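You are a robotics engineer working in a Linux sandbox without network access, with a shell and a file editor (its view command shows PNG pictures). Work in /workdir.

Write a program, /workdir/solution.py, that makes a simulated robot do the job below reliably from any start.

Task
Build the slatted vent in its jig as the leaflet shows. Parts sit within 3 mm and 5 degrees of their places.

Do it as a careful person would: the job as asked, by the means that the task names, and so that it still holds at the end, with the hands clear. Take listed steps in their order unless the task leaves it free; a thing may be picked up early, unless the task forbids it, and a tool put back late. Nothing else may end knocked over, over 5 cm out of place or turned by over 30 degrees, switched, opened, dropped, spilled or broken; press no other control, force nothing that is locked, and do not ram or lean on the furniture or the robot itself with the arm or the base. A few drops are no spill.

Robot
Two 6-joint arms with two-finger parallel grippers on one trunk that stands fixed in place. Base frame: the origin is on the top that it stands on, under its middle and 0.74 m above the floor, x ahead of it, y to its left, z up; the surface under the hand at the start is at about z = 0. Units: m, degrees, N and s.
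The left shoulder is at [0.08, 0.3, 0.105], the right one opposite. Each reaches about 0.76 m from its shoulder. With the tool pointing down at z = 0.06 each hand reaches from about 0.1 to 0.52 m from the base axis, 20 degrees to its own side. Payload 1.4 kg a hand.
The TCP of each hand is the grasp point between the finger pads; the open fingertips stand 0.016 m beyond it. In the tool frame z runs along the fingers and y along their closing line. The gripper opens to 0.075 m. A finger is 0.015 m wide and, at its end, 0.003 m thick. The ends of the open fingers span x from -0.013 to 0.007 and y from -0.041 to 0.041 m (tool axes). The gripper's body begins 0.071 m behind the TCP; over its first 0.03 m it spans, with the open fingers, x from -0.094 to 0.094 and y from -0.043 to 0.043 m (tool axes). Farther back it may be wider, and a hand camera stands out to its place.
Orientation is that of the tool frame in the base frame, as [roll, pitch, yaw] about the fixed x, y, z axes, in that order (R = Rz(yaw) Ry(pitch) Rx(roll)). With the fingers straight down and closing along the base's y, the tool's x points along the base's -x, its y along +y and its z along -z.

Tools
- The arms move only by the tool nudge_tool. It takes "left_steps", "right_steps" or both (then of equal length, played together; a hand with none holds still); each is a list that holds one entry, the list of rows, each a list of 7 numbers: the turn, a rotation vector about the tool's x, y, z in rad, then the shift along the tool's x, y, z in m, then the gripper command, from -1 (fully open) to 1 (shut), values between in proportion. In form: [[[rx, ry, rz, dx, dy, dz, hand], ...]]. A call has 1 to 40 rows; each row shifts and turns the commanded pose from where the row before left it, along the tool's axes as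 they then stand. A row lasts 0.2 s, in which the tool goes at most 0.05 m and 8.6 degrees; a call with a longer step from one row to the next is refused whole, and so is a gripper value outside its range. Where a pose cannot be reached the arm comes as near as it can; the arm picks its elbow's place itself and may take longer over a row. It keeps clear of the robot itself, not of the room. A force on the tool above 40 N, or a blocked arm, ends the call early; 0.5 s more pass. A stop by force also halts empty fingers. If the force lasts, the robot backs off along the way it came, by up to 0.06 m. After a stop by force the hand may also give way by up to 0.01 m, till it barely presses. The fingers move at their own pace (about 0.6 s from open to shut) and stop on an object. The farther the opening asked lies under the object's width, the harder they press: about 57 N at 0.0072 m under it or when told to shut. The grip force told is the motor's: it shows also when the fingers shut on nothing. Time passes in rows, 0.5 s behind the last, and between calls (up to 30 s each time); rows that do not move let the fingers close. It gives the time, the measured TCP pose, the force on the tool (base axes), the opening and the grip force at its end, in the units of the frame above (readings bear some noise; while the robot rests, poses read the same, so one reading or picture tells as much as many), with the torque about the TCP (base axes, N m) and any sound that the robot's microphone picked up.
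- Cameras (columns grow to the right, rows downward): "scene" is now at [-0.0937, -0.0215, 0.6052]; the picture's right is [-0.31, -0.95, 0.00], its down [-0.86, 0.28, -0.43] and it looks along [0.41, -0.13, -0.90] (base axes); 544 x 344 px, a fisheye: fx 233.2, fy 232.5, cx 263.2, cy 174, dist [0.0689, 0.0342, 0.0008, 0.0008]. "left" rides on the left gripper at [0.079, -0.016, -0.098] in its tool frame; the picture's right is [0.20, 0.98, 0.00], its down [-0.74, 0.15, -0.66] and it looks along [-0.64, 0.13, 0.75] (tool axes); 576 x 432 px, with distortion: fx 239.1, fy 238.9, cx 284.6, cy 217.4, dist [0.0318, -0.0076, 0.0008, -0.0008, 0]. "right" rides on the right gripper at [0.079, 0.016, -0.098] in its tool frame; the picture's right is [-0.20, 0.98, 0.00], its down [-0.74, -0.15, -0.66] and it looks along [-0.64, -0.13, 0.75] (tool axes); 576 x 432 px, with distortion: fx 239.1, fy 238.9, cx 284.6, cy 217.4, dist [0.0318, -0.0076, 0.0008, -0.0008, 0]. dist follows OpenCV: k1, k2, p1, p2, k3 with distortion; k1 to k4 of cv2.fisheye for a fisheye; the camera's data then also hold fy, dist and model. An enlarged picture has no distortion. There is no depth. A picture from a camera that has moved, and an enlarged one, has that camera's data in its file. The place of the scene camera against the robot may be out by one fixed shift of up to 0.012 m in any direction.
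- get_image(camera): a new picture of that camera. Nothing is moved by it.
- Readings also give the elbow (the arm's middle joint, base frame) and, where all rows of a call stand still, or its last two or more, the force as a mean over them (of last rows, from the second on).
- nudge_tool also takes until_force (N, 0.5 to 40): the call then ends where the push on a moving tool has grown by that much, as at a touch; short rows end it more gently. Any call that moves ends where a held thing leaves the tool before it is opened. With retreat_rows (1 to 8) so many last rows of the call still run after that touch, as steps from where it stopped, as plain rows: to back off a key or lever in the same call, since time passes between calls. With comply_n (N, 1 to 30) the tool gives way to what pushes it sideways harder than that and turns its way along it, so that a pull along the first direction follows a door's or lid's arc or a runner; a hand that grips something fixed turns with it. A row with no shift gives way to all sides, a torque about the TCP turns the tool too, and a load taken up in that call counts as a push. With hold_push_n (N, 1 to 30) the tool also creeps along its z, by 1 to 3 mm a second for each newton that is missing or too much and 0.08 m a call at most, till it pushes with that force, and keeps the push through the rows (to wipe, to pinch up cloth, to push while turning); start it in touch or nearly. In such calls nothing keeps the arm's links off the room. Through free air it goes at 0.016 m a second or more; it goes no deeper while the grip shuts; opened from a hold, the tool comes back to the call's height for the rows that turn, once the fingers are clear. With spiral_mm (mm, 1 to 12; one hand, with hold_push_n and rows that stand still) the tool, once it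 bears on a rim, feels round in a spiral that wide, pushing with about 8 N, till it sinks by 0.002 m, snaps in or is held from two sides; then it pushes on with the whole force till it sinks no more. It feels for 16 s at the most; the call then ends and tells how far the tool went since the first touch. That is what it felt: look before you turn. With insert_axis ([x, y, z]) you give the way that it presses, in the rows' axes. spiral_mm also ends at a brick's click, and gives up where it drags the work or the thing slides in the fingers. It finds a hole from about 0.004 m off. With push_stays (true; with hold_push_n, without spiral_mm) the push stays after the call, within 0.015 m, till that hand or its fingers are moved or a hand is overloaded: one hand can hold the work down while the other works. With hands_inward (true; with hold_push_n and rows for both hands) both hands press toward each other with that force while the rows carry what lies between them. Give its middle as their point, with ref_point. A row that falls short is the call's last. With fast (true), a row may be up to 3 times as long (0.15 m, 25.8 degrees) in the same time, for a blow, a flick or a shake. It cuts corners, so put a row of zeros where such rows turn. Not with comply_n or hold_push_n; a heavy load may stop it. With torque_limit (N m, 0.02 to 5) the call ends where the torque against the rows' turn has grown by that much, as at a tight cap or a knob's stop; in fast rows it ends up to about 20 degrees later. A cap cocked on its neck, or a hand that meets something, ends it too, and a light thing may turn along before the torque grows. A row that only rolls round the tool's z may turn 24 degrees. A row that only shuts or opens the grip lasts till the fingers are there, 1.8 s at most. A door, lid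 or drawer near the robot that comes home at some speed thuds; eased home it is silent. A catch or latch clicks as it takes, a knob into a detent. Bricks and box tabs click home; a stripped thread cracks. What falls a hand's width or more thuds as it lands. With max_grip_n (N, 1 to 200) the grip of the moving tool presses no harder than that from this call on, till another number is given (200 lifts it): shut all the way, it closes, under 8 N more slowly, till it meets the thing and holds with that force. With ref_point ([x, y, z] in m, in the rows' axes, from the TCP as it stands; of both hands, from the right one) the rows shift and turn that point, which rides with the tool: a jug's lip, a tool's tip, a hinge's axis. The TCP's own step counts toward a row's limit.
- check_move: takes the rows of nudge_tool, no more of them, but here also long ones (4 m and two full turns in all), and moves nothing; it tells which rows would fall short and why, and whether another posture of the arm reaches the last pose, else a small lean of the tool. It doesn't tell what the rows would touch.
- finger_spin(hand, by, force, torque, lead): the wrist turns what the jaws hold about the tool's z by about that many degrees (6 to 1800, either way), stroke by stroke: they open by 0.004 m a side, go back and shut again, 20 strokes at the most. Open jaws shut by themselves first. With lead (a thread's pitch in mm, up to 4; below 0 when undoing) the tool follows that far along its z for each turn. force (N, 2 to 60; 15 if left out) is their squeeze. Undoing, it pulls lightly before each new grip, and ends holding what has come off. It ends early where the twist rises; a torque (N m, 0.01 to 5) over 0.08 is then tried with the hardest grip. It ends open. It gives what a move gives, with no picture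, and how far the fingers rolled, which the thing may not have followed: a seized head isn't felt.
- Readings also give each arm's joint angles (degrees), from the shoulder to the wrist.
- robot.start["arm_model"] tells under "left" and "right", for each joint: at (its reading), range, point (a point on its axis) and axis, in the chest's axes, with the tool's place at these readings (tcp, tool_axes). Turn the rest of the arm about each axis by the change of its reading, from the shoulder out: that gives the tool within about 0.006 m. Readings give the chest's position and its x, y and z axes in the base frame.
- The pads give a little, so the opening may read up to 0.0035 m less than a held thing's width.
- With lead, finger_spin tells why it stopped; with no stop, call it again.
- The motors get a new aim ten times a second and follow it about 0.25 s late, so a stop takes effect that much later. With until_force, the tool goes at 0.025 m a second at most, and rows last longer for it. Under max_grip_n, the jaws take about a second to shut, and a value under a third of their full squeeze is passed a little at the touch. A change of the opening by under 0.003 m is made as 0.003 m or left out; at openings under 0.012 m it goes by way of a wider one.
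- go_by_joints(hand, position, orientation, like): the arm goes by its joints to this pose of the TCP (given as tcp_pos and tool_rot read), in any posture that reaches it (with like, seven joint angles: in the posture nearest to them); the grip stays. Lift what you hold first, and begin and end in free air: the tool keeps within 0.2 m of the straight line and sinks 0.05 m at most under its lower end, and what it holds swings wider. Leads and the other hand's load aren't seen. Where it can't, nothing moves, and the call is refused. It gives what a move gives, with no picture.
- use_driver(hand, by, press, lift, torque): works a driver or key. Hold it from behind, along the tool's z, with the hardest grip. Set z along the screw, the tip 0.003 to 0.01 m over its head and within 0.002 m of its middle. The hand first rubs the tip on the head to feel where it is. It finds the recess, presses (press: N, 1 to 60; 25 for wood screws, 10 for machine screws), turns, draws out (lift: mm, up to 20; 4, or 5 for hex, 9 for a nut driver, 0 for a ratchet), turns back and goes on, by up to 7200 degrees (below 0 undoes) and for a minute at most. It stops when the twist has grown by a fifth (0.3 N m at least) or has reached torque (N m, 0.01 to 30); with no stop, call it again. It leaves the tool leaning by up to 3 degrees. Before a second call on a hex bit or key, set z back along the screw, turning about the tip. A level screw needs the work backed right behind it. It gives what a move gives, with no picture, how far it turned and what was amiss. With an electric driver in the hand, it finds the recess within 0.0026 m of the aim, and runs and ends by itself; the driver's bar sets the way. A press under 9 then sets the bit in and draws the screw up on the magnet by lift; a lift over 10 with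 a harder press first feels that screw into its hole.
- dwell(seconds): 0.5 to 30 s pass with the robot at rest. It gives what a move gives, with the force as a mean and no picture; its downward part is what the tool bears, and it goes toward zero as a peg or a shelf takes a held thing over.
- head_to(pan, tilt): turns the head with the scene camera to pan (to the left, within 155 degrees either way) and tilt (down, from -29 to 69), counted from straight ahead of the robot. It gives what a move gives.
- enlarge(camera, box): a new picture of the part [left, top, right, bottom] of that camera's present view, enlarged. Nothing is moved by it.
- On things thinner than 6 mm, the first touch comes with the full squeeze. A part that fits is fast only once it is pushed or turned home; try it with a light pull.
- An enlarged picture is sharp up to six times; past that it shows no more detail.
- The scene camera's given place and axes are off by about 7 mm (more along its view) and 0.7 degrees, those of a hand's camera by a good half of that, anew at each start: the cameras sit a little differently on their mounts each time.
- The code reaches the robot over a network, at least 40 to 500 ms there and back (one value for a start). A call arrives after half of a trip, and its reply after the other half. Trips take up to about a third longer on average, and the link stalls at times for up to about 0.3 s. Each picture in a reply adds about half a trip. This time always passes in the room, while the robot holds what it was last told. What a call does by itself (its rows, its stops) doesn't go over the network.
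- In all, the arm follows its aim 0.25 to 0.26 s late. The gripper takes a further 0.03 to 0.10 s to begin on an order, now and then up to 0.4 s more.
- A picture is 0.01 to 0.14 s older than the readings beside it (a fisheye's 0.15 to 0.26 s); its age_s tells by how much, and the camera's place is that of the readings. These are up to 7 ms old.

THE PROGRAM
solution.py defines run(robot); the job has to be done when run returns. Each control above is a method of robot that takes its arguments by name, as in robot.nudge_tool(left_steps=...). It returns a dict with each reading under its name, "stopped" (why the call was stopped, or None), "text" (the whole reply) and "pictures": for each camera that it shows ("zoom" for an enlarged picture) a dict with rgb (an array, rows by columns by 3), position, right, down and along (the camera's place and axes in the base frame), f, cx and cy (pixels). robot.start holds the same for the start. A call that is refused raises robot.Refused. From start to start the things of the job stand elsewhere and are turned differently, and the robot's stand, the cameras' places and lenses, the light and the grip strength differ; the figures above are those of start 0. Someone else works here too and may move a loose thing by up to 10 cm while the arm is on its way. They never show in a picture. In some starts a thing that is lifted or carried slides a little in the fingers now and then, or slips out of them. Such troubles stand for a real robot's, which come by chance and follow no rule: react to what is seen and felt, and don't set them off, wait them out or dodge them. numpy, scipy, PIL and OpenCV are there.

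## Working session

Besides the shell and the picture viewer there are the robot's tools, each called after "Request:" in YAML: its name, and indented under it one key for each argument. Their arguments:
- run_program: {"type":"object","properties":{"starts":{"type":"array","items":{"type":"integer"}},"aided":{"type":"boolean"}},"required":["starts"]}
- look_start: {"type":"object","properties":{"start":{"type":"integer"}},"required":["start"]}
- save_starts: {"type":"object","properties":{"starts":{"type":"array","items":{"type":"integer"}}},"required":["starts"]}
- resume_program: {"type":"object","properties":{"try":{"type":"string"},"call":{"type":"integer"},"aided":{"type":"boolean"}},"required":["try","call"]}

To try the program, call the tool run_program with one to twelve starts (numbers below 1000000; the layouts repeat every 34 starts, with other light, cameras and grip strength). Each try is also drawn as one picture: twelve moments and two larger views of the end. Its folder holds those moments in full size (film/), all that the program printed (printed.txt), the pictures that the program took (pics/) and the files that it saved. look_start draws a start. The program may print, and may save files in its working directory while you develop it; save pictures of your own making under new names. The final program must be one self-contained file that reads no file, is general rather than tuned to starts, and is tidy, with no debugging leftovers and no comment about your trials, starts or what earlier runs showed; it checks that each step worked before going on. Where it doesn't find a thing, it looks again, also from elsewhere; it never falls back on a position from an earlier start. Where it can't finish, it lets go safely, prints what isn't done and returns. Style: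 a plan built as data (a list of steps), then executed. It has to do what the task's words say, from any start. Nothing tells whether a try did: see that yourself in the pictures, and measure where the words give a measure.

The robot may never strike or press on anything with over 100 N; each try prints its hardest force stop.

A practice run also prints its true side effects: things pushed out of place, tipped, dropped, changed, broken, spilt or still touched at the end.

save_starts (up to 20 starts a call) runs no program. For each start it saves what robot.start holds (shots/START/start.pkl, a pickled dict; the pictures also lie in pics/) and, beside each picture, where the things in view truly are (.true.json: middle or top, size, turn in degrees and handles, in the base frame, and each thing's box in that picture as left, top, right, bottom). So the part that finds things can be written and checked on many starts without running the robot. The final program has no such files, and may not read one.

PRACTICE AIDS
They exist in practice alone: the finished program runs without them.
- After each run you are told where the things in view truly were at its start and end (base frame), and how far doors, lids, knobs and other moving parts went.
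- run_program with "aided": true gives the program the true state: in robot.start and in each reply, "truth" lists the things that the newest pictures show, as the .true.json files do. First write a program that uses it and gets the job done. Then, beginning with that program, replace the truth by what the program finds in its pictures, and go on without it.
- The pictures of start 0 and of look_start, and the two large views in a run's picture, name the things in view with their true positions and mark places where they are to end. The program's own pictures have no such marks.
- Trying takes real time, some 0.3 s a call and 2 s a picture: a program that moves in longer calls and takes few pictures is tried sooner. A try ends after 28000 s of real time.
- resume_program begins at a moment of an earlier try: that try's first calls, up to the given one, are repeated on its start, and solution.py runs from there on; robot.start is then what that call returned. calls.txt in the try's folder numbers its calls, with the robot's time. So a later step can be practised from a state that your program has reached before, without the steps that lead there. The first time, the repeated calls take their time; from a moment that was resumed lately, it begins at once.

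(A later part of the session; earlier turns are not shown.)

```bash
cd /workdir; ls -la src; wc -l src/*.py; cat src/a_geom.py
```

```text
total 176
drwxr-xr-x 3 agent agent  4096 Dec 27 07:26 .
drwxr-xr-x 9 agent agent  4096 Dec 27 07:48 ..
drwxr-xr-x 2 agent agent  4096 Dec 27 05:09 __pycache__
-rw-r--r-- 1 agent agent  7447 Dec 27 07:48 a_geom.py
-rw-r--r-- 1 agent agent  7173 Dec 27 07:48 b_parts.py
-rw-r--r-- 1 agent agent   389 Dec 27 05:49 build.py
-rw-r--r-- 1 agent agent 14681 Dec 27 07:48 c_see.py
-rw-r--r-- 1 agent agent  2728 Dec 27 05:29 d_kin.py
-rw-r--r-- 1 agent agent  8361 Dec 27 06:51 debug.py
-rw-r--r-- 1 agent agent  3600 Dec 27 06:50 dev.py
-rw-r--r-- 1 agent agent 13291 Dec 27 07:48 e_arm.py
-rw-r--r-- 1 agent agent   304 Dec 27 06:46 ed.py
-rw-r--r-- 1 agent agent 13154 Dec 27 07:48 f_find.py
-rw-r--r-- 1 agent agent  3170 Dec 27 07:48 g_plan.py
-rw-r--r-- 1 agent agent 12047 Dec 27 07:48 h_bench.py
-rw-r--r-- 1 agent agent 10322 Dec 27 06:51 i_grip.py
-rw-r--r-- 1 agent agent 11021 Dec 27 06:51 j_do.py
-rw-r--r-- 1 agent agent   924 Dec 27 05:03 kin0.py
-rw-r--r-- 1 agent agent   714 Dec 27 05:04 mont.py
-rw-r--r-- 1 agent agent  2440 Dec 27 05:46 sim0.py
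-rw-r--r-- 1 agent agent   364 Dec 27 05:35 truth.py
-rw-r--r-- 1 agent agent   862 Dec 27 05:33 x8.py
-rw-r--r-- 1 agent agent  1400 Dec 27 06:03 x9.py
-rw-r--r-- 1 agent agent  2657 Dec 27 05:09 xl2.py
-rw-r--r-- 1 agent agent  2545 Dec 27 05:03 xlib.py
   197 src/a_geom.py
   136 src/b_parts.py
     9 src/build.py
   297 src/c_see.py
    61 src/d_kin.py
   145 src/debug.py
    65 src/dev.py
   253 src/e_arm.py
     4 src/ed.py
   227 src/f_find.py
    58 src/g_plan.py
   230 src/h_bench.py
   195 src/i_grip.py
   274 src/j_do.py
    21 src/kin0.py
    14 src/mont.py
    37 src/sim0.py
     7 src/truth.py
    16 src/x8.py
    23 src/x9.py
    45 src/xl2.py
    44 src/xlib.py
  2358 total
"""Builds the slatted vent in its jig: jambs, end boards, slats, dowels, long and short facings.

Everything on the bench is a polyhedral model whose pose is fitted to edges in the pictures.
The same fits tell where the hands truly are, so each part is steered by sight to its seat.
"""
import itertools
from collections import Counter, namedtuple

import cv2
import numpy as np
from scipy.optimize import least_squares, linprog
from scipy.spatial import ConvexHull
from scipy.spatial.transform import Rotation

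MM = 1e-3
DEG = np.pi / 180
HANDS = ("left", "right")
UP = np.array([0, 0, 1.0])


# ---------------------------------------------------------------- poses

def pose(position=(0, 0, 0), rotation=None):
    T = np.eye(4)
    T[:3, 3] = position
    if rotation is not None:
        T[:3, :3] = rotation
    return T


def turn(vector):
    return cv2.Rodrigues(np.array(vector, float))[0]


def turn_of(R):
    return Rotation.from_matrix(R[:3, :3]).as_rotvec()


def rot(axis, degrees):
    """A turn about the x, y or z axis, as a pose."""
    return pose(rotation=turn(np.eye(3)["xyz".index(axis)] * degrees * DEG))


def inv(T):
    return pose(-T[:3, :3].T @ T[:3, 3], T[:3, :3].T)


def apply(T, points):
    return np.asarray(points) @ T[:3, :3].T + T[:3, 3]


def step_pose(six):
    """The pose of a step given as shift and rotation vector."""
    return pose(six[:3], turn(six[3:]))


def step_between(A, B):
    """The step from A to B, in A's axes."""
    D = inv(A) @ B
    return np.r_[D[:3, 3], turn_of(D)]


def apart(A, B):
    """Distance and angle between two poses."""
    step = step_between(A, B)
    return np.linalg.norm(step[:3]), np.linalg.norm(step[3:])


def blend(A, B, share):
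    return A @ step_pose(step_between(A, B) * share)


def shifted(T, offset):
    return pose(offset) @ T


def unit(vectors):
    vectors = np.asarray(vectors, float)
    return vectors / (np.linalg.norm(vectors, axis=-1, keepdims=True) + 1e-12)


def spread(mm, degrees):
    """Covariance of a pose from standard deviations (one each, or one for every axis)."""
    return np.diag(np.r_[np.ones(3) * mm * MM, np.ones(3) * degrees * DEG] ** 2 + 1e-14)


def spread_from(T, cov):
    """The covariance of a frame that rides at T in another frame with the given covariance."""
    back = inv(T)
    effect = np.kron(np.eye(2), back[:3, :3])
    effect[:3, 3:] = np.cross(back[:3, 3], back[:3, :3].T).T
    return effect @ cov @ effect.T


# ---------------------------------------------------------------- shapes

def box(xs, ys, zs):
    return np.array(list(itertools.product(xs, ys, zs)), float)


def prism(outline, axis, span):
    """An outline in the other two axes, drawn out along the given one."""
    return np.array([np.insert(np.array(p, float), axis, s) for p in outline for s in span])


def rod(radius, span):
    angles = np.arange(16) * np.pi / 8
    return prism(radius * np.c_[np.cos(angles), np.sin(angles)], 2, span)


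class Convex:
    """A convex solid: its corners, its face planes and its edges."""

    def __init__(self, corners):
        hull = ConvexHull(corners)
        self.corners = corners[hull.vertices]
        _, first, face = np.unique(hull.equations.round(6) + 0.0, axis=0,
                                   return_index=True, return_inverse=True)
        self.planes = hull.equations[first]
        face = face.ravel()
        self.edges = []
        for i, neighbours in enumerate(hull.neighbors):
            for k, j in enumerate(neighbours):
                if i < j and face[i] != face[j]:
                    a, b = corners[np.delete(hull.simplices[i], k)]
                    self.edges.append((a, b, hull.equations[i, :3], hull.equations[j, :3]))


class Shape:
    """A union of convex solids (given in mm), with sample points along its true edges."""

    def __init__(self, solids, colour, holes=(), pitch=4.0):
        self.solids = [Convex(np.array(s, float) * MM) for s in solids]
        self.colour = colour
        self.corners = np.vstack([s.corners for s in self.solids])
        self.low, self.high = self.corners.min(0), self.corners.max(0)
        self.planes = np.vstack([s.planes for s in self.solids])
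        self.first_plane = np.cumsum([0] + [len(s.planes) for s in self.solids[:-1]])
        rows = np.vstack([self._sample_edge(*edge, pitch * MM)
                          for solid in self.solids for edge in solid.edges])
        rows = self._true_edges(rows)
        self.is_rim = np.r_[np.zeros(len(rows), bool), np.ones(12 * len(holes), bool)]
        rows = np.vstack([rows] + [self._sample_rim(*hole) for hole in holes])
        self.points, self.reach, self.side_a, self.side_b = np.split(rows, 4, axis=1)
        self.is_smooth = (self.side_a * self.side_b).sum(1) > np.cos(24 * DEG)

    @staticmethod
    def _sample_edge(a, b, side_a, side_b, pitch):
        length = np.linalg.norm(b - a)
        if length < 0.9 * MM:
            return np.zeros((0, 12))
        count = int(np.ceil(length / (pitch * (1 + length / 0.3))))
        points = a + np.outer((np.arange(count) + 0.5) / count, b - a)
        return np.c_[points, np.tile(np.r_[(b - a) / count / 2, side_a, side_b], (count, 1))]

    @staticmethod
    def _sample_rim(centre, radius, up):
        angles = np.arange(12) * 30 * DEG
        out = np.c_[np.cos(angles), np.sin(angles), np.zeros(12)]
        return np.c_[(np.array(centre) + out * radius) * MM, np.cross([0, 0, 1], out) * 0.6 * MM,
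                     np.tile([0, 0, up], (12, 1)), -out]

    def _true_edges(self, rows):
        """Drops the samples on seams and in hollow corners, where solids meet."""
        if len(self.solids) == 1:
            return rows
        angles = (np.arange(16) + 0.5) * np.pi / 8
        u = rows[:, 6:9]
        v = np.cross(unit(rows[:, 3:6]), u)
        ring = rows[:, None, :3] + 0.05 * MM * (np.cos(angles)[:, None] * u[:, None]
                                                + np.sin(angles)[:, None] * v[:, None])
        filled = (self.depth(ring.reshape(-1, 3)) < 0).reshape(-1, 16).sum(1)
        return rows[filled < 8]

    def size_in(self, T):
        """The shape's extent along the axes of a frame in which it has the pose T."""
        return np.ptp(apply(T, self.corners), axis=0)

    def depth(self, points):
        """About the distance of points from the shape; negative inside."""
        heights = points @ self.planes[:, :3].T + self.planes[:, 3]
        return np.maximum.reduceat(heights, self.first_plane, axis=1).min(1)

    def cast(self, origin, rays):
        """How many ray lengths from the origin each ray first meets the shape (inf if never)."""
        found = np.full(len(rays), np.inf)
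        with np.errstate(divide="ignore", invalid="ignore"):
            t1, t2 = (self.low - origin) / rays, (self.high - origin) / rays
            leave = np.maximum(t1, t2).min(1)
            near = np.flatnonzero((np.minimum(t1, t2).max(1) <= leave) & (leave > 0))
            if len(near):
                slope = rays[near] @ self.planes[:, :3].T + 1e-15
                t = -(self.planes[:, :3] @ origin + self.planes[:, 3]) / slope
                enter = np.maximum.reduceat(np.where(slope < 0, t, -np.inf), self.first_plane, axis=1)
                leave = np.minimum.reduceat(np.where(slope > 0, t, np.inf), self.first_plane, axis=1)
                found[near] = np.where((enter < leave) & (enter > 0), enter, np.inf).min(1)
        return found
```

```bash
cd /workdir; cat src/b_parts.py src/g_plan.py
```

```text
# ---------------------------------------------------------------- the kit, in mm

# Mean and spread of each material's colour against the bench: red over blue, green, brightness (all logs).
COLOURS = {"bench": ((0, 0, -0.1), (0.09, 0.04, 0.5)),
           "jig": ((0.48, -0.065, -0.25), (0.06, 0.025, 0.4)),
           "holder": ((0.63, 0.01, -0.05), (0.08, 0.028, 0.4)),
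           "pine": ((0.72, 0.07, 0.2), (0.13, 0.028, 0.45)),
           "cedar": ((1.12, -0.12, -0.5), (0.16, 0.05, 0.6)),
           "green": ((0.27, 0.3, 0), (0.1, 0.08, 0.6)),
           "paper": ((0.35, -0.01, 0.55), (0.05, 0.025, 0.25)),
           "robot": ((0.31, -0.01, -0.6), (0.07, 0.03, 0.4))}

JIG_TOP, GROOVE_FLOOR, FRAME_TOP = 18.0, 12.0, 58.0
JAMB_X, BOARD_Y, DOWEL_Y = 69.2, 122.2, 136.6
SLAT_MOUTHS = 65.7 - 34.0 * np.arange(6)
SLAT_SLIDE = 52.0
DOWEL_SLIDE = 22.0


def both(half):
    return -half, half


def jig_shape():
    top = (GROOVE_FLOOR, JIG_TOP)
    solids = [box(both(98.1), both(165.3), (0, GROOVE_FLOOR)), box(both(59.6), both(115.4), top)]
    for s in (-1, 1):
        solids += [box((s * 78.75, s * 98.1), both(165.3), top), box(both(78.75), (s * 145.9, s * 165.3), top),
                   box(both(59.6), (s * 129.0, s * 145.9), top)]
    return Shape(solids, "jig")


def jamb_shape(side):
    """A jamb with its housings on the given side: two upright ones and six stopped ones at 45 degrees."""
    face, inner, outer, gap = (3 * side, 9 * side), 115.75, 128.6, 6.65 / np.sqrt(2)
    drop = SLAT_SLIDE / np.sqrt(2)
    low = 23 - drop - gap / 2
    solids = [box(both(145), (-9 * side, 3 * side), both(23)), box(both(inner), face, (-23, low)),
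              box((-145, -outer), face, both(23)), box((outer, 145), face, both(23))]
    left = [(-inner, low), (-inner, 23)]
    for mouth in -SLAT_MOUTHS:
        foot, stop = (mouth - gap - 23 + low, low), (mouth - drop + gap / 2, low)
        solids += [prism(left + [(mouth - gap, 23), foot], 1, face),
                   prism([foot, stop, (stop[0] - gap, low + gap)], 1, face)]
        left = [stop, (mouth + gap, 23)]
    solids.append(prism(left + [(inner, 23), (inner, low)], 1, face))
    return Shape(solids, "pine", [((x, 0, 23), 4.28, 1) for x in both(DOWEL_Y)], pitch=3)


def board_shape(half, ease, taper, colour):
    """A board whose top and bottom edges are eased all round."""
    x, y, z = half
    return Shape([np.vstack([box(both(x), both(y), both(z - taper)),
                             box(both(x - ease), both(y - ease), both(z))])], colour, pitch=3)


def dowel_shape():
    return Shape([np.vstack([rod(4.04, both(17.2)), rod(2.9, both(19))])], "pine", pitch=2)


def facing_shape(half, hole, lap, side):
    """A facing whose ends are halved; they keep the half on the given side."""
    return Shape([box(both(half), both(18), (0, 6 * side)), box(both(lap), both(18), (0, -6 * side))],
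                 "green", [((x, 0, max(0, 6 * side)), 4.66, 1) for x in both(hole)])


# Twins are the turns that leave a part unchanged; play is how far off it may meet its seat and still go in.
# The fingers reach grip_depth down its faces, at one of the offsets along it and with one of the leans.
Kind = namedtuple("Kind", "name shape count twins play grip_depth grip_offsets leans")
HALF_TURNS = [pose(), rot("z", 180)]
BOX_TURNS = HALF_TURNS + [rot("x", 180), rot("y", 180)]
ROD_TURNS = [rot("z", a) @ rot("x", b) for b in (0, 180) for a in range(0, 360, 15)]
LONG_GRIPS, SHORT_GRIPS = (0, 20, -20, 40, -40, 65, -65), (0, 15, -15, 35, -35)
LEANS = (0, 10, -10, 20, -20, 30, 40, 50)
NEAR_JAMB = Kind("near jamb", jamb_shape(1), 1, [pose()], 1.5, 24, LONG_GRIPS, LEANS)
FAR_JAMB = NEAR_JAMB._replace(name="far jamb", shape=jamb_shape(-1))
BOARD = Kind("end board", board_shape((65.55, 6, 23), 1.2, 1.6, "pine"), 2, BOX_TURNS, 1.4, 20, SHORT_GRIPS, LEANS)
SLAT = Kind("slat", board_shape((65.35, 3, 24), 1.1, 2.2, "cedar"), 6, BOX_TURNS, 1.9, 12, (0, 15, -15), LEANS)
DOWEL = Kind("dowel", dowel_shape(), 4, ROD_TURNS, 1.2, 11, (0,), (0, 10, 20, 30, 40))
LONG_FACING = Kind("long facing", facing_shape(154.5, DOWEL_Y, 118, -1), 2, HALF_TURNS, 1.6, 8.5, LONG_GRIPS, LEANS)
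SHORT_FACING = Kind("short facing", facing_shape(87.2, JAMB_X, 50.7, 1), 2, HALF_TURNS, 1.4, 8.5, SHORT_GRIPS, LEANS)
KIT = [NEAR_JAMB, FAR_JAMB, BOARD, SLAT, DOWEL, LONG_FACING, SHORT_FACING]

JIG = jig_shape()
Holder = namedtuple("Holder", "name shape kind places")
RACK = Holder("slat rack", Shape([box(both(76), both(113.8), (0, 15.7))], "holder"), SLAT,
              [pose((0, (95 - 38 * k) * MM, 28 * MM)) for k in range(6)])
BLOCK_HOLES = [57 - 38 * k for k in range(4)]
BLOCK = Holder("dowel block", Shape([box(both(18.1), both(76.3), (0, 14))], "holder",
                                    [((0, y, 14), 4.3, 1) for y in BLOCK_HOLES]), DOWEL,
               [pose((0, y * MM, 22 * MM)) for y in BLOCK_HOLES])
HOLDERS = (RACK, BLOCK)

# The bench's two shelves, from the jig; and the leaflet, from the middle of its foot.
SHELVES = [Shape([box((281, 530), side * np.array(ys), zs)], "pine", pitch=200) for side in (-1, 1)
           for ys, zs in (((248, 657), (115, 132)), ((248, 266), (0, 115)), ((441, 459), (0, 115)), ((637, 657), (0, 115)))]
BENCH_AREA = (0.34, -0.585, 0.705)
LEAFLET = Shape([box((0, 60), both(230), (-30, 340))], "paper", pitch=200)
LEAFLET_LEAN = 23


# ---------------------------------------------------------------- the robot's own shapes, in mm

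FINGERTIP = np.array([1, 0, 16]) * MM
FULL_OPENING = 0.075


def finger_shape(side, near_rail):
    """A finger with its pad at y = 0; its carriage rides on the rail near the camera or on the other."""
    tip, knee = box((-4.9, 6.6), (0, 2.8), [16]), box((-29.5, 7.8), (0.8, 7.2), [-13])
    shoulder = box((-71.5, 7.2), (4.4, 24.4), [-52.7])
    solids = [np.vstack([tip, knee]), np.vstack([knee, shoulder]), box((-93, 7.2), (4.4, 24.4), (-62, -52.7)),
              box((-27.6, 7.2) if near_rail else (-93, -44.5), (-33.5, 24.4), (-67.7, -62))]
    return Shape([solid * [1, side, 1] for solid in solids], "robot", pitch=3)


def camera_shape(mount):
    """A hand's camera and the bar that carries it, in the tool's frame."""
    case = apply(mount, box(both(14), both(14), (-22, -3)) * MM) / MM
    joint = box(both(5.5), both(5.5), both(5.5))
    return Shape([case, np.vstack([joint + case.mean(0) - (0, 0, 3), joint + (-44, 0, -133)])], "robot", pitch=8)


FINGERS = {hand: [finger_shape(side, (side > 0) == (hand == "left")) for side in (-1, 1)] for hand in HANDS}
PALM = Shape([box((-96, 4), both(44), (-86, -69)), rod(34, (-190, -86)) + [-44, 0, 0],
              box((-95, -70), both(16), (-112, -86))], "robot", pitch=12)
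STAND = [Shape([solid], "robot", pitch=200) for solid in (
    box(both(58), both(58), (0, 40)), box((-110, 30), both(35), (0, 660)),
    box((25, 100), (190, 410), (0, 10)), box((25, 100), (-410, -190), (0, 10)))]
LINK_SHAPES = [Shape([solid], "robot", pitch=30) for solid in (
    box(both(60), both(60), (-105, 40)),
    box(both(45), both(50), (-40, 305)),
    np.vstack([box((-85, 40), both(45), (-40, 60)), box((-100, -20), both(45), (270, 280))]),
    box(both(70), both(42), (-35, 110)))]


# ---------------------------------------------------------------- the plan

# A step seats one part; its figures are in the jig's axes, in mm and degrees.
#   home     the part's place
#   way_out  leads from there to where the part first meets its guides
#   way_in   shifts and tilts from home: where the part is set on, and how it is then worked in
#   nestle   the side to which it is held while it goes home, so as to leave room for later parts
#   anchors  points on earlier parts that take it
Step = namedtuple("Step", "name kind home way_out way_in nestle anchors")
LEVEL = (0, 0, 0)


def step(name, kind, place, facing, way_out, anchors=(), way_in=None, nestle=(0, 0, 0)):
    poses = [inv(facing) @ step_pose(np.r_[np.array(shift) * MM, np.array(tilt) * DEG]) @ facing
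             for shift, tilt in way_in or [(way_out, LEVEL)]]
    return Step(name, kind, pose(np.array(place) * MM) @ facing, np.array(way_out) * MM, poses, np.array(nestle) * MM,
                [(host, np.array(point) * MM) for host, point in anchors])


ALONG, ACROSS, SLANT = rot("z", -90), pose(), rot("x", 45)
SIDES = {"near": -1, "far": 1}
ENDS = {"left": 1, "right": -1}
UP_THE_SLANT = unit((0, -1, 1))
CORNER_FIRST = [((0, -2.5, 10.4), (-1.5, -4, 0)), ((-4, 2, 6), (-1.5, -4, 0)), ((-1.5, 1.5, -2), LEVEL)]
DOWN_THE_SLANT = [(UP_THE_SLANT * SLAT_SLIDE, LEVEL), (UP_THE_SLANT * (SLAT_SLIDE - 12), LEVEL)]


def on_jambs(y):
    return [(f"{side} jamb", (sign * JAMB_X, y, FRAME_TOP)) for side, sign in SIDES.items()]


def on_dowels(sides, ends):
    return [(f"{side} {end} dowel", (SIDES[side] * JAMB_X, ENDS[end] * DOWEL_Y, FRAME_TOP + 11))
            for side in sides for end in ends]


PLAN = (
    [step(kind.name, kind, (sign * JAMB_X, 0, 35), ALONG, (0, 0, JIG_TOP - GROOVE_FLOOR), way_in=CORNER_FIRST)
     for kind, sign in ((NEAR_JAMB, -1), (FAR_JAMB, 1))]
    + [step(f"{end} end board", BOARD, (0, sign * BOARD_Y, 35), ACROSS, (0, 0, 46), on_jambs(sign * BOARD_Y))
       for end, sign in ENDS.items()]
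    + [step(f"slat {k + 1}", SLAT, (0, mouth + 19.7, 38.3), SLANT, UP_THE_SLANT * SLAT_SLIDE, on_jambs(mouth),
            way_in=DOWN_THE_SLANT) for k, mouth in enumerate(SLAT_MOUTHS)]
    + [step(f"{side} {end} dowel", DOWEL, (x * JAMB_X, y * DOWEL_Y, FRAME_TOP + 19 - DOWEL_SLIDE), ACROSS,
            (0, 0, DOWEL_SLIDE), [(f"{side} jamb", (x * JAMB_X, y * DOWEL_Y, FRAME_TOP))])
       for end, y in ENDS.items() for side, x in SIDES.items()]
    + [step(f"{side} long facing", LONG_FACING, (sign * JAMB_X, 0, FRAME_TOP + 6), ALONG, (0, 0, 38 - DOWEL_SLIDE),
            on_dowels([side], ENDS), nestle=(sign * 2, 0, 0)) for side, sign in SIDES.items()]
    + [step(f"{end} short facing", SHORT_FACING, (0, sign * DOWEL_Y, FRAME_TOP + 6), ACROSS, (0, 0, 32 - DOWEL_SLIDE),
            on_dowels(SIDES, [end]), nestle=(0, sign * 3, 0)) for end, sign in ENDS.items()])
STEPS = {entry.name: entry for entry in PLAN}


def interim_step(kind, home, drop):
    """A step that lets a part down by `drop` into a place outside the frame."""
    return Step(f"{kind.name} to be put aside", kind, home, drop * UP, [inv(home) @ shifted(home, drop * UP)], 0 * UP, [])
```

```bash
cd /workdir; cat src/e_arm.py
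```

```text
# ---------------------------------------------------------------- one arm

class Setback(Exception):
    """A move or a check did not go as planned."""


class Arm:
    """An arm, with what has been learnt of its sag and of the errors of its readings.

    The readings are off by two angles a joint (a lasting one and one that changes with posture) and by
    a shift of the base. A Kalman filter takes these from the hand camera's fits.
    """

    ERROR_SPREAD = np.r_[np.full(6, 2.0 * DEG), np.full(6, 0.3 * DEG), np.array([10, 10, 2]) * MM]
    BACKLASH = np.array([0.12, 0.08, 0.08, 0.08, 0.1, 0.06]) * DEG
    FRICTION = np.array([0.35, 1.2, 0.7, 0.6, 0.6, 0.6]) * DEG
    PARKED = np.array([115, 12, 92, 62, 0, 0]) * DEG
    ALL = np.ones(6, bool)
    FINE = np.array([True, False, False, True, True, True])
    SHOULDER = np.array([False, True, False, False, False, False])

    def __init__(self, robot, hand):
        self.robot, self.hand = robot, hand
        self.parked = self.PARKED * ([1, 1, 1, 1, 1, 1] if hand == "left" else [-1, 1, 1, 1, 1, 1])
        self.errors, self.error_cov = np.zeros(15), np.diag(self.ERROR_SPREAD ** 2)
        self.sag = np.zeros(6)
        read = self._pose_in(robot.start)
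        self.joints = solve_joints(hand, read)
        self.command, self.in_step = self.joints.copy(), False
        self.asked_opening = FULL_OPENING
        self.tool = Frame(read)
        self.camera = Frame(inv(read) @ camera_pose(robot.start["pictures"][hand]), self.tool, spread((3, 3, 5), 0.5))
        self.fingers = [Body("finger", shape, pose(), self.tool, exact=False) for shape in FINGERS[hand]]
        self.links = [Body("link", shape, pose(), exact=False) for shape in LINK_SHAPES]
        rigid = [PALM, camera_shape(self.camera.T)]
        self.bodies = self.fingers + self.links + [Body("hand", shape, pose(), self.tool, exact=False) for shape in rigid]
        self.held, self.way_back, self.has_bearings = None, None, False
        self.rigid = rigid
        skins = [shape.points[::2] for shape in FINGERS[hand] + rigid]
        self.skin = np.vstack(skins)
        self.skin_spread = np.repeat([[0, -0.5, 0], [0, 0.5, 0], [0, 0, 0], [0, 0, 0]], list(map(len, skins)), axis=0)
        self.skin_margin = 2 * MM + 0.035 * np.linalg.norm(self.skin - FINGERTIP, axis=1)
        self._take(robot.start)

    # -- where the arm truly is

    def _pose_in(self, reply):
        angles = reply[self.hand + "_tool_rot"]
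        return pose(reply[self.hand + "_tcp_pos"], Rotation.from_euler("xyz", angles, degrees=True).as_matrix())

    def _take(self, reply):
        self.opening = reply[self.hand + "_width"]
        for finger, side in zip(self.fingers, (-1, 1)):
            finger.T = pose((0, side * self.opening / 2, 0))
        self._track(self._pose_in(reply))

    def _track(self, read):
        joints = solve_joints(self.hand, read)
        kept = np.ones(15)
        kept[6:12] = np.exp(-np.linalg.norm(joints - self.joints) / (90 * DEG))
        self.errors *= kept
        self.error_cov = self.error_cov * np.outer(kept, kept) + np.diag((1 - kept ** 2) * self.ERROR_SPREAD ** 2)
        self.joints = joints
        self._place_bodies()

    def _place_bodies(self):
        self.tool.T = self.pose_at(self.joints)
        for body, T in zip(self.links, link_poses(self.hand, self.joints + self.offsets)):
            body.T = T
        turns = jacobian_of(self.hand, self.joints + self.offsets)
        self._effect = np.c_[turns, turns, np.r_[self.tool.T[:3, :3].T, np.zeros((3, 3))]]
        self.tool.cov = (self._effect @ self.error_cov @ self._effect.T + (turns * self.BACKLASH ** 2) @ turns.T
                         + spread(0.3, 0.05))
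        self._expected = self.tool.T.copy(), self.tool.cov.copy()

    @property
    def offsets(self):
        return self.errors[:6] + self.errors[6:12]

    def pose_at(self, joints):
        """The tool's true pose when the joints read as given."""
        return shifted(tool_pose(self.hand, joints + self.offsets), self.errors[12:])

    def joints_for(self, T):
        """What the joints read when the tool is truly at T."""
        return solve_joints(self.hand, shifted(T, -self.errors[12:])) - self.offsets

    def learn(self):
        """Takes over the pose and covariance that a fit has left in the tool's frame."""
        T, cov = self._expected
        gain = self.error_cov @ self._effect.T @ np.linalg.inv(cov)
        self.errors += gain @ step_between(T, self.tool.T)
        self.error_cov -= gain @ (cov - self.tool.cov) @ gain.T
        self.errors[6:12] += self.joints_for(self.tool.T) - self.joints
        self._place_bodies()

    def view(self):
        return View(self.robot.get_image(camera=self.hand)["pictures"][self.hand], self.camera)

    def plain_view(self):
        """A view from the hand's camera without the distortion of its lens."""
        picture = self.robot.enlarge(camera=self.hand, box=[0, 0, *self.robot.start["pictures"][self.hand]["rgb"].shape[1::-1]])
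        return View(picture["pictures"]["zoom"], self.camera)

    def calibrate_camera(self):
        """Finds how the camera sits on the hand from the look of the fingers at three openings."""
        for finger in self.fingers:
            finger.exact = True
        for opening in (FULL_OPENING, 0.04, 0.016):
            self.set_opening(opening)
            Fit([self.view()], self.fingers, self.bodies, [self.camera]).run((16, 6), search=True).keep()
        for finger in self.fingers:
            finger.exact = False

    def clearance(self, joints, opening, obstacles):
        """How far hand and arm keep from the obstacles at these readings, beyond their safety margins."""
        *links, tool = [shifted(T, self.errors[12:]) for T in link_poses(self.hand, joints + self.offsets)]
        hand = obstacles.distances(apply(tool, self.skin + self.skin_spread * opening)) - self.skin_margin
        arm = obstacles.distances(np.vstack([apply(links[k], LINK_SHAPES[k].points) for k in (2, 3)])) - 8 * MM
        return min(hand.min(), arm.min())

    def gap_to(self, other, T, opening, other_opening):
        """How far this hand keeps from the other one, whose tool is at T in this tool's frame."""
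        points = apply(T, other.skin + other.skin_spread * other_opening)
        fingers = [shape.depth(points - (0, side * opening / 2, 0)) for shape, side in zip(FINGERS[self.hand], (-1, 1))]
        return (np.min(fingers + [shape.depth(points) for shape in self.rigid], axis=0) - other.skin_margin).min()

    @property
    def is_parked(self):
        return np.abs(self.joints - self.parked).max() < 6 * DEG

    @property
    def has_load(self):
        return self.held is not None and self.opening > self.held.shape.size_in(self.held.grips[0])[1] - 4 * MM

    # -- moving

    def send(self, commands):
        """Commands the given joint angles, one set to a row."""
        grip = float(np.clip(1 - 2 * self.asked_opening / FULL_OPENING, -1, 1))
        rows, last = [], self.command
        for joints in np.clip(commands, JOINT_LOW, JOINT_HIGH):
            A, B = tool_pose(self.hand, last), tool_pose(self.hand, joints)
            count = int((np.array(apart(A, B)) / (0.048, 8.4 * DEG)).max()) + 1
            poses = [blend(A, B, k / count) for k in range(count + 1)]
            rows += [[*np.roll(step_between(P, Q), 3).tolist(), grip] for P, Q in zip(poses, poses[1:])]
            last = joints
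        for first in range(0, len(rows), 40):
            reply = self.robot.nudge_tool(**{self.hand + "_steps": [rows[first:first + 40]]})
            self._take(reply)
            if reply["stopped"]:
                self.command, self.in_step = self.joints - self.sag, False
                raise Setback(f"the {self.hand} arm was stopped ({reply['stopped']})")
        self.command = last

    def _ramp(self, path, pace):
        """Commands that lead through the given readings, ahead by each joint's friction; pace is m a row."""
        path = np.array([self.joints] + list(path))
        lengths = [max(np.linalg.norm(self.pose_at(a)[:3, 3] - self.pose_at(b)[:3, 3]), 0.2 * np.abs(a - b).max())
                   for a, b in zip(path, path[1:])]
        marks = np.r_[0, np.cumsum(lengths)]
        share = np.linspace(0, 1, int(1.2 * marks[-1] / pace) + 2)
        along = marks[-1] * (share - 0.25 * np.sin(2 * np.pi * share) / (2 * np.pi))
        aims = np.array([np.interp(along, marks, column) for column in path.T]).T
        way, commands = np.zeros(6), []
        for before, aim in zip(aims, aims[1:]):
            way = np.clip(way + (aim - before) / (0.3 * DEG), -1, 1)
            commands.append(aim - self.sag + way * self.FRICTION)
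        return commands

    def follow(self, path, pace):
        """Keeps close to a path, as is needed among or against other things."""
        commands = self._ramp(path, pace)
        self.send(commands + commands[-1:] * 2 + [path[-1] - self.sag])

    def go(self, path, pace=0.025):
        """Goes along a path through free air, and settles on its end."""
        self.settle(path[-1], self.ALL, self._ramp(path[:-1] + [path[-1] - DEG], pace))

    def settle(self, joints, free, lead_in=None):
        """Brings the free joints onto the given readings, always from below, for so they stop most evenly."""
        commands = [np.where(free, joints - self.sag + way * self.FRICTION + back * DEG, self.command)
                    for way, back in ((-1, -1), (-1, -1), (1, -0.5), (1, 0), (1, 0), (0, 0))]
        self.send(lead_in + commands[1:] if lead_in else commands)
        trust = np.where(self.FINE, 0.3, 0.6) if lead_in else 0.7 * free
        self.sag += trust * np.clip(self.joints - joints, -DEG, DEG)

    def line(self, T, start=None):
        """The joint readings along a straight way of the tool to T."""
        start = self.tool.T if start is None else start
        count = int(np.ceil(apart(start, T)[0] / 0.012)) + 1
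        return [self.joints_for(blend(start, T, (k + 1) / count)) for k in range(count)]

    def relax(self):
        """Commands the joints to stay where they are, so that the hand no longer presses."""
        self.send([self.joints - self.sag] * 2)

    def landing(self, T, points, free):
        """The readings that bring the tool's given points nearest over their places at T, with the free joints alone."""
        wanted = apply(T, points)

        def misses(change):
            there = self.pose_at(self.joints + change * free)
            gaps = apply(there, points) - wanted
            level = gaps[:, 2].mean()
            return np.r_[(gaps * (1, 1, 0.12)).ravel() / np.sqrt(len(points)), level,
                         0.01 * step_between(there, T)[3:], 1e-3 * change] / MM

        joints = self.joints + least_squares(misses, np.zeros(6), method="lm", x_scale=DEG, xtol=1e-4).x * free
        return joints, np.linalg.norm((apply(self.pose_at(joints), points) - wanted)[:, :2], axis=1).max()

    def aim(self, look, tool, points, tolerance):
        """Steers by sight till the shoulder alone would bring the hand to tool(); gives its reading there."""
        for turns_left in range(5, -1, -1):
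            look()
            joints, miss = self.landing(tool(), points(), self.SHOULDER)
            if miss < tolerance or not turns_left:
                return joints[1]
            self.settle(self.landing(tool(), points(), self.SHOULDER | self.FINE)[0], self.FINE)

    def lower(self, shoulder, pace=0.003):
        """Lowers the tool with the shoulder joint alone, towards the given reading."""
        start = max(self.command[1], self.joints[1] - self.sag[1] + self.FRICTION[1])
        count = int(abs(shoulder - self.joints[1]) * self.lever(self.joints) / pace) + 2
        angles = np.linspace(start, start + shoulder - self.joints[1], count)
        self.send([np.where(self.SHOULDER, angle, self.command) for angle in np.r_[angles, angles[-1], angles[-1]]])

    def lever(self, joints):
        """How far the tool sinks for each radian of the shoulder joint."""
        return -self.pose_at(joints)[2, :3] @ jacobian_of(self.hand, joints + self.offsets)[:3, 1]

    def raised(self, joints, height):
        """The readings after the shoulder alone has raised the tool by about that height."""
        return joints - self.SHOULDER * height / self.lever(joints)

    def wiggle(self, joints, size):
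        """Swings the wrist about the given readings, by up to that many degrees beyond its friction."""
        phase = np.linspace(0, 1, 25)[:, None]
        swing = np.sqrt(np.sin(np.pi * phase).clip(0)) * np.sin(2 * np.pi * phase * [0, 0, 0, 4, 5, 3])
        middle = np.where(self.FINE, joints - self.sag, self.command)
        self.send(middle + swing * (self.FRICTION + size * DEG))

    def set_opening(self, opening):
        self.asked_opening = min(opening, FULL_OPENING)
        self.send([self.command] * 3)

    def fall_in_step(self):
        """Shakes the friction out of the joints, so that they read as they are commanded."""
        swing = np.array([0.8, 1.8, 1.3, 1.2, 1.2, 1.1]) * DEG
        self.send([self.command + swing * (-1) ** k * (1.3 - k / 22) for k in range(24)] + [self.command] * 3)
        self.command, self.sag, self.in_step = self.joints.copy(), np.zeros(6), True
```

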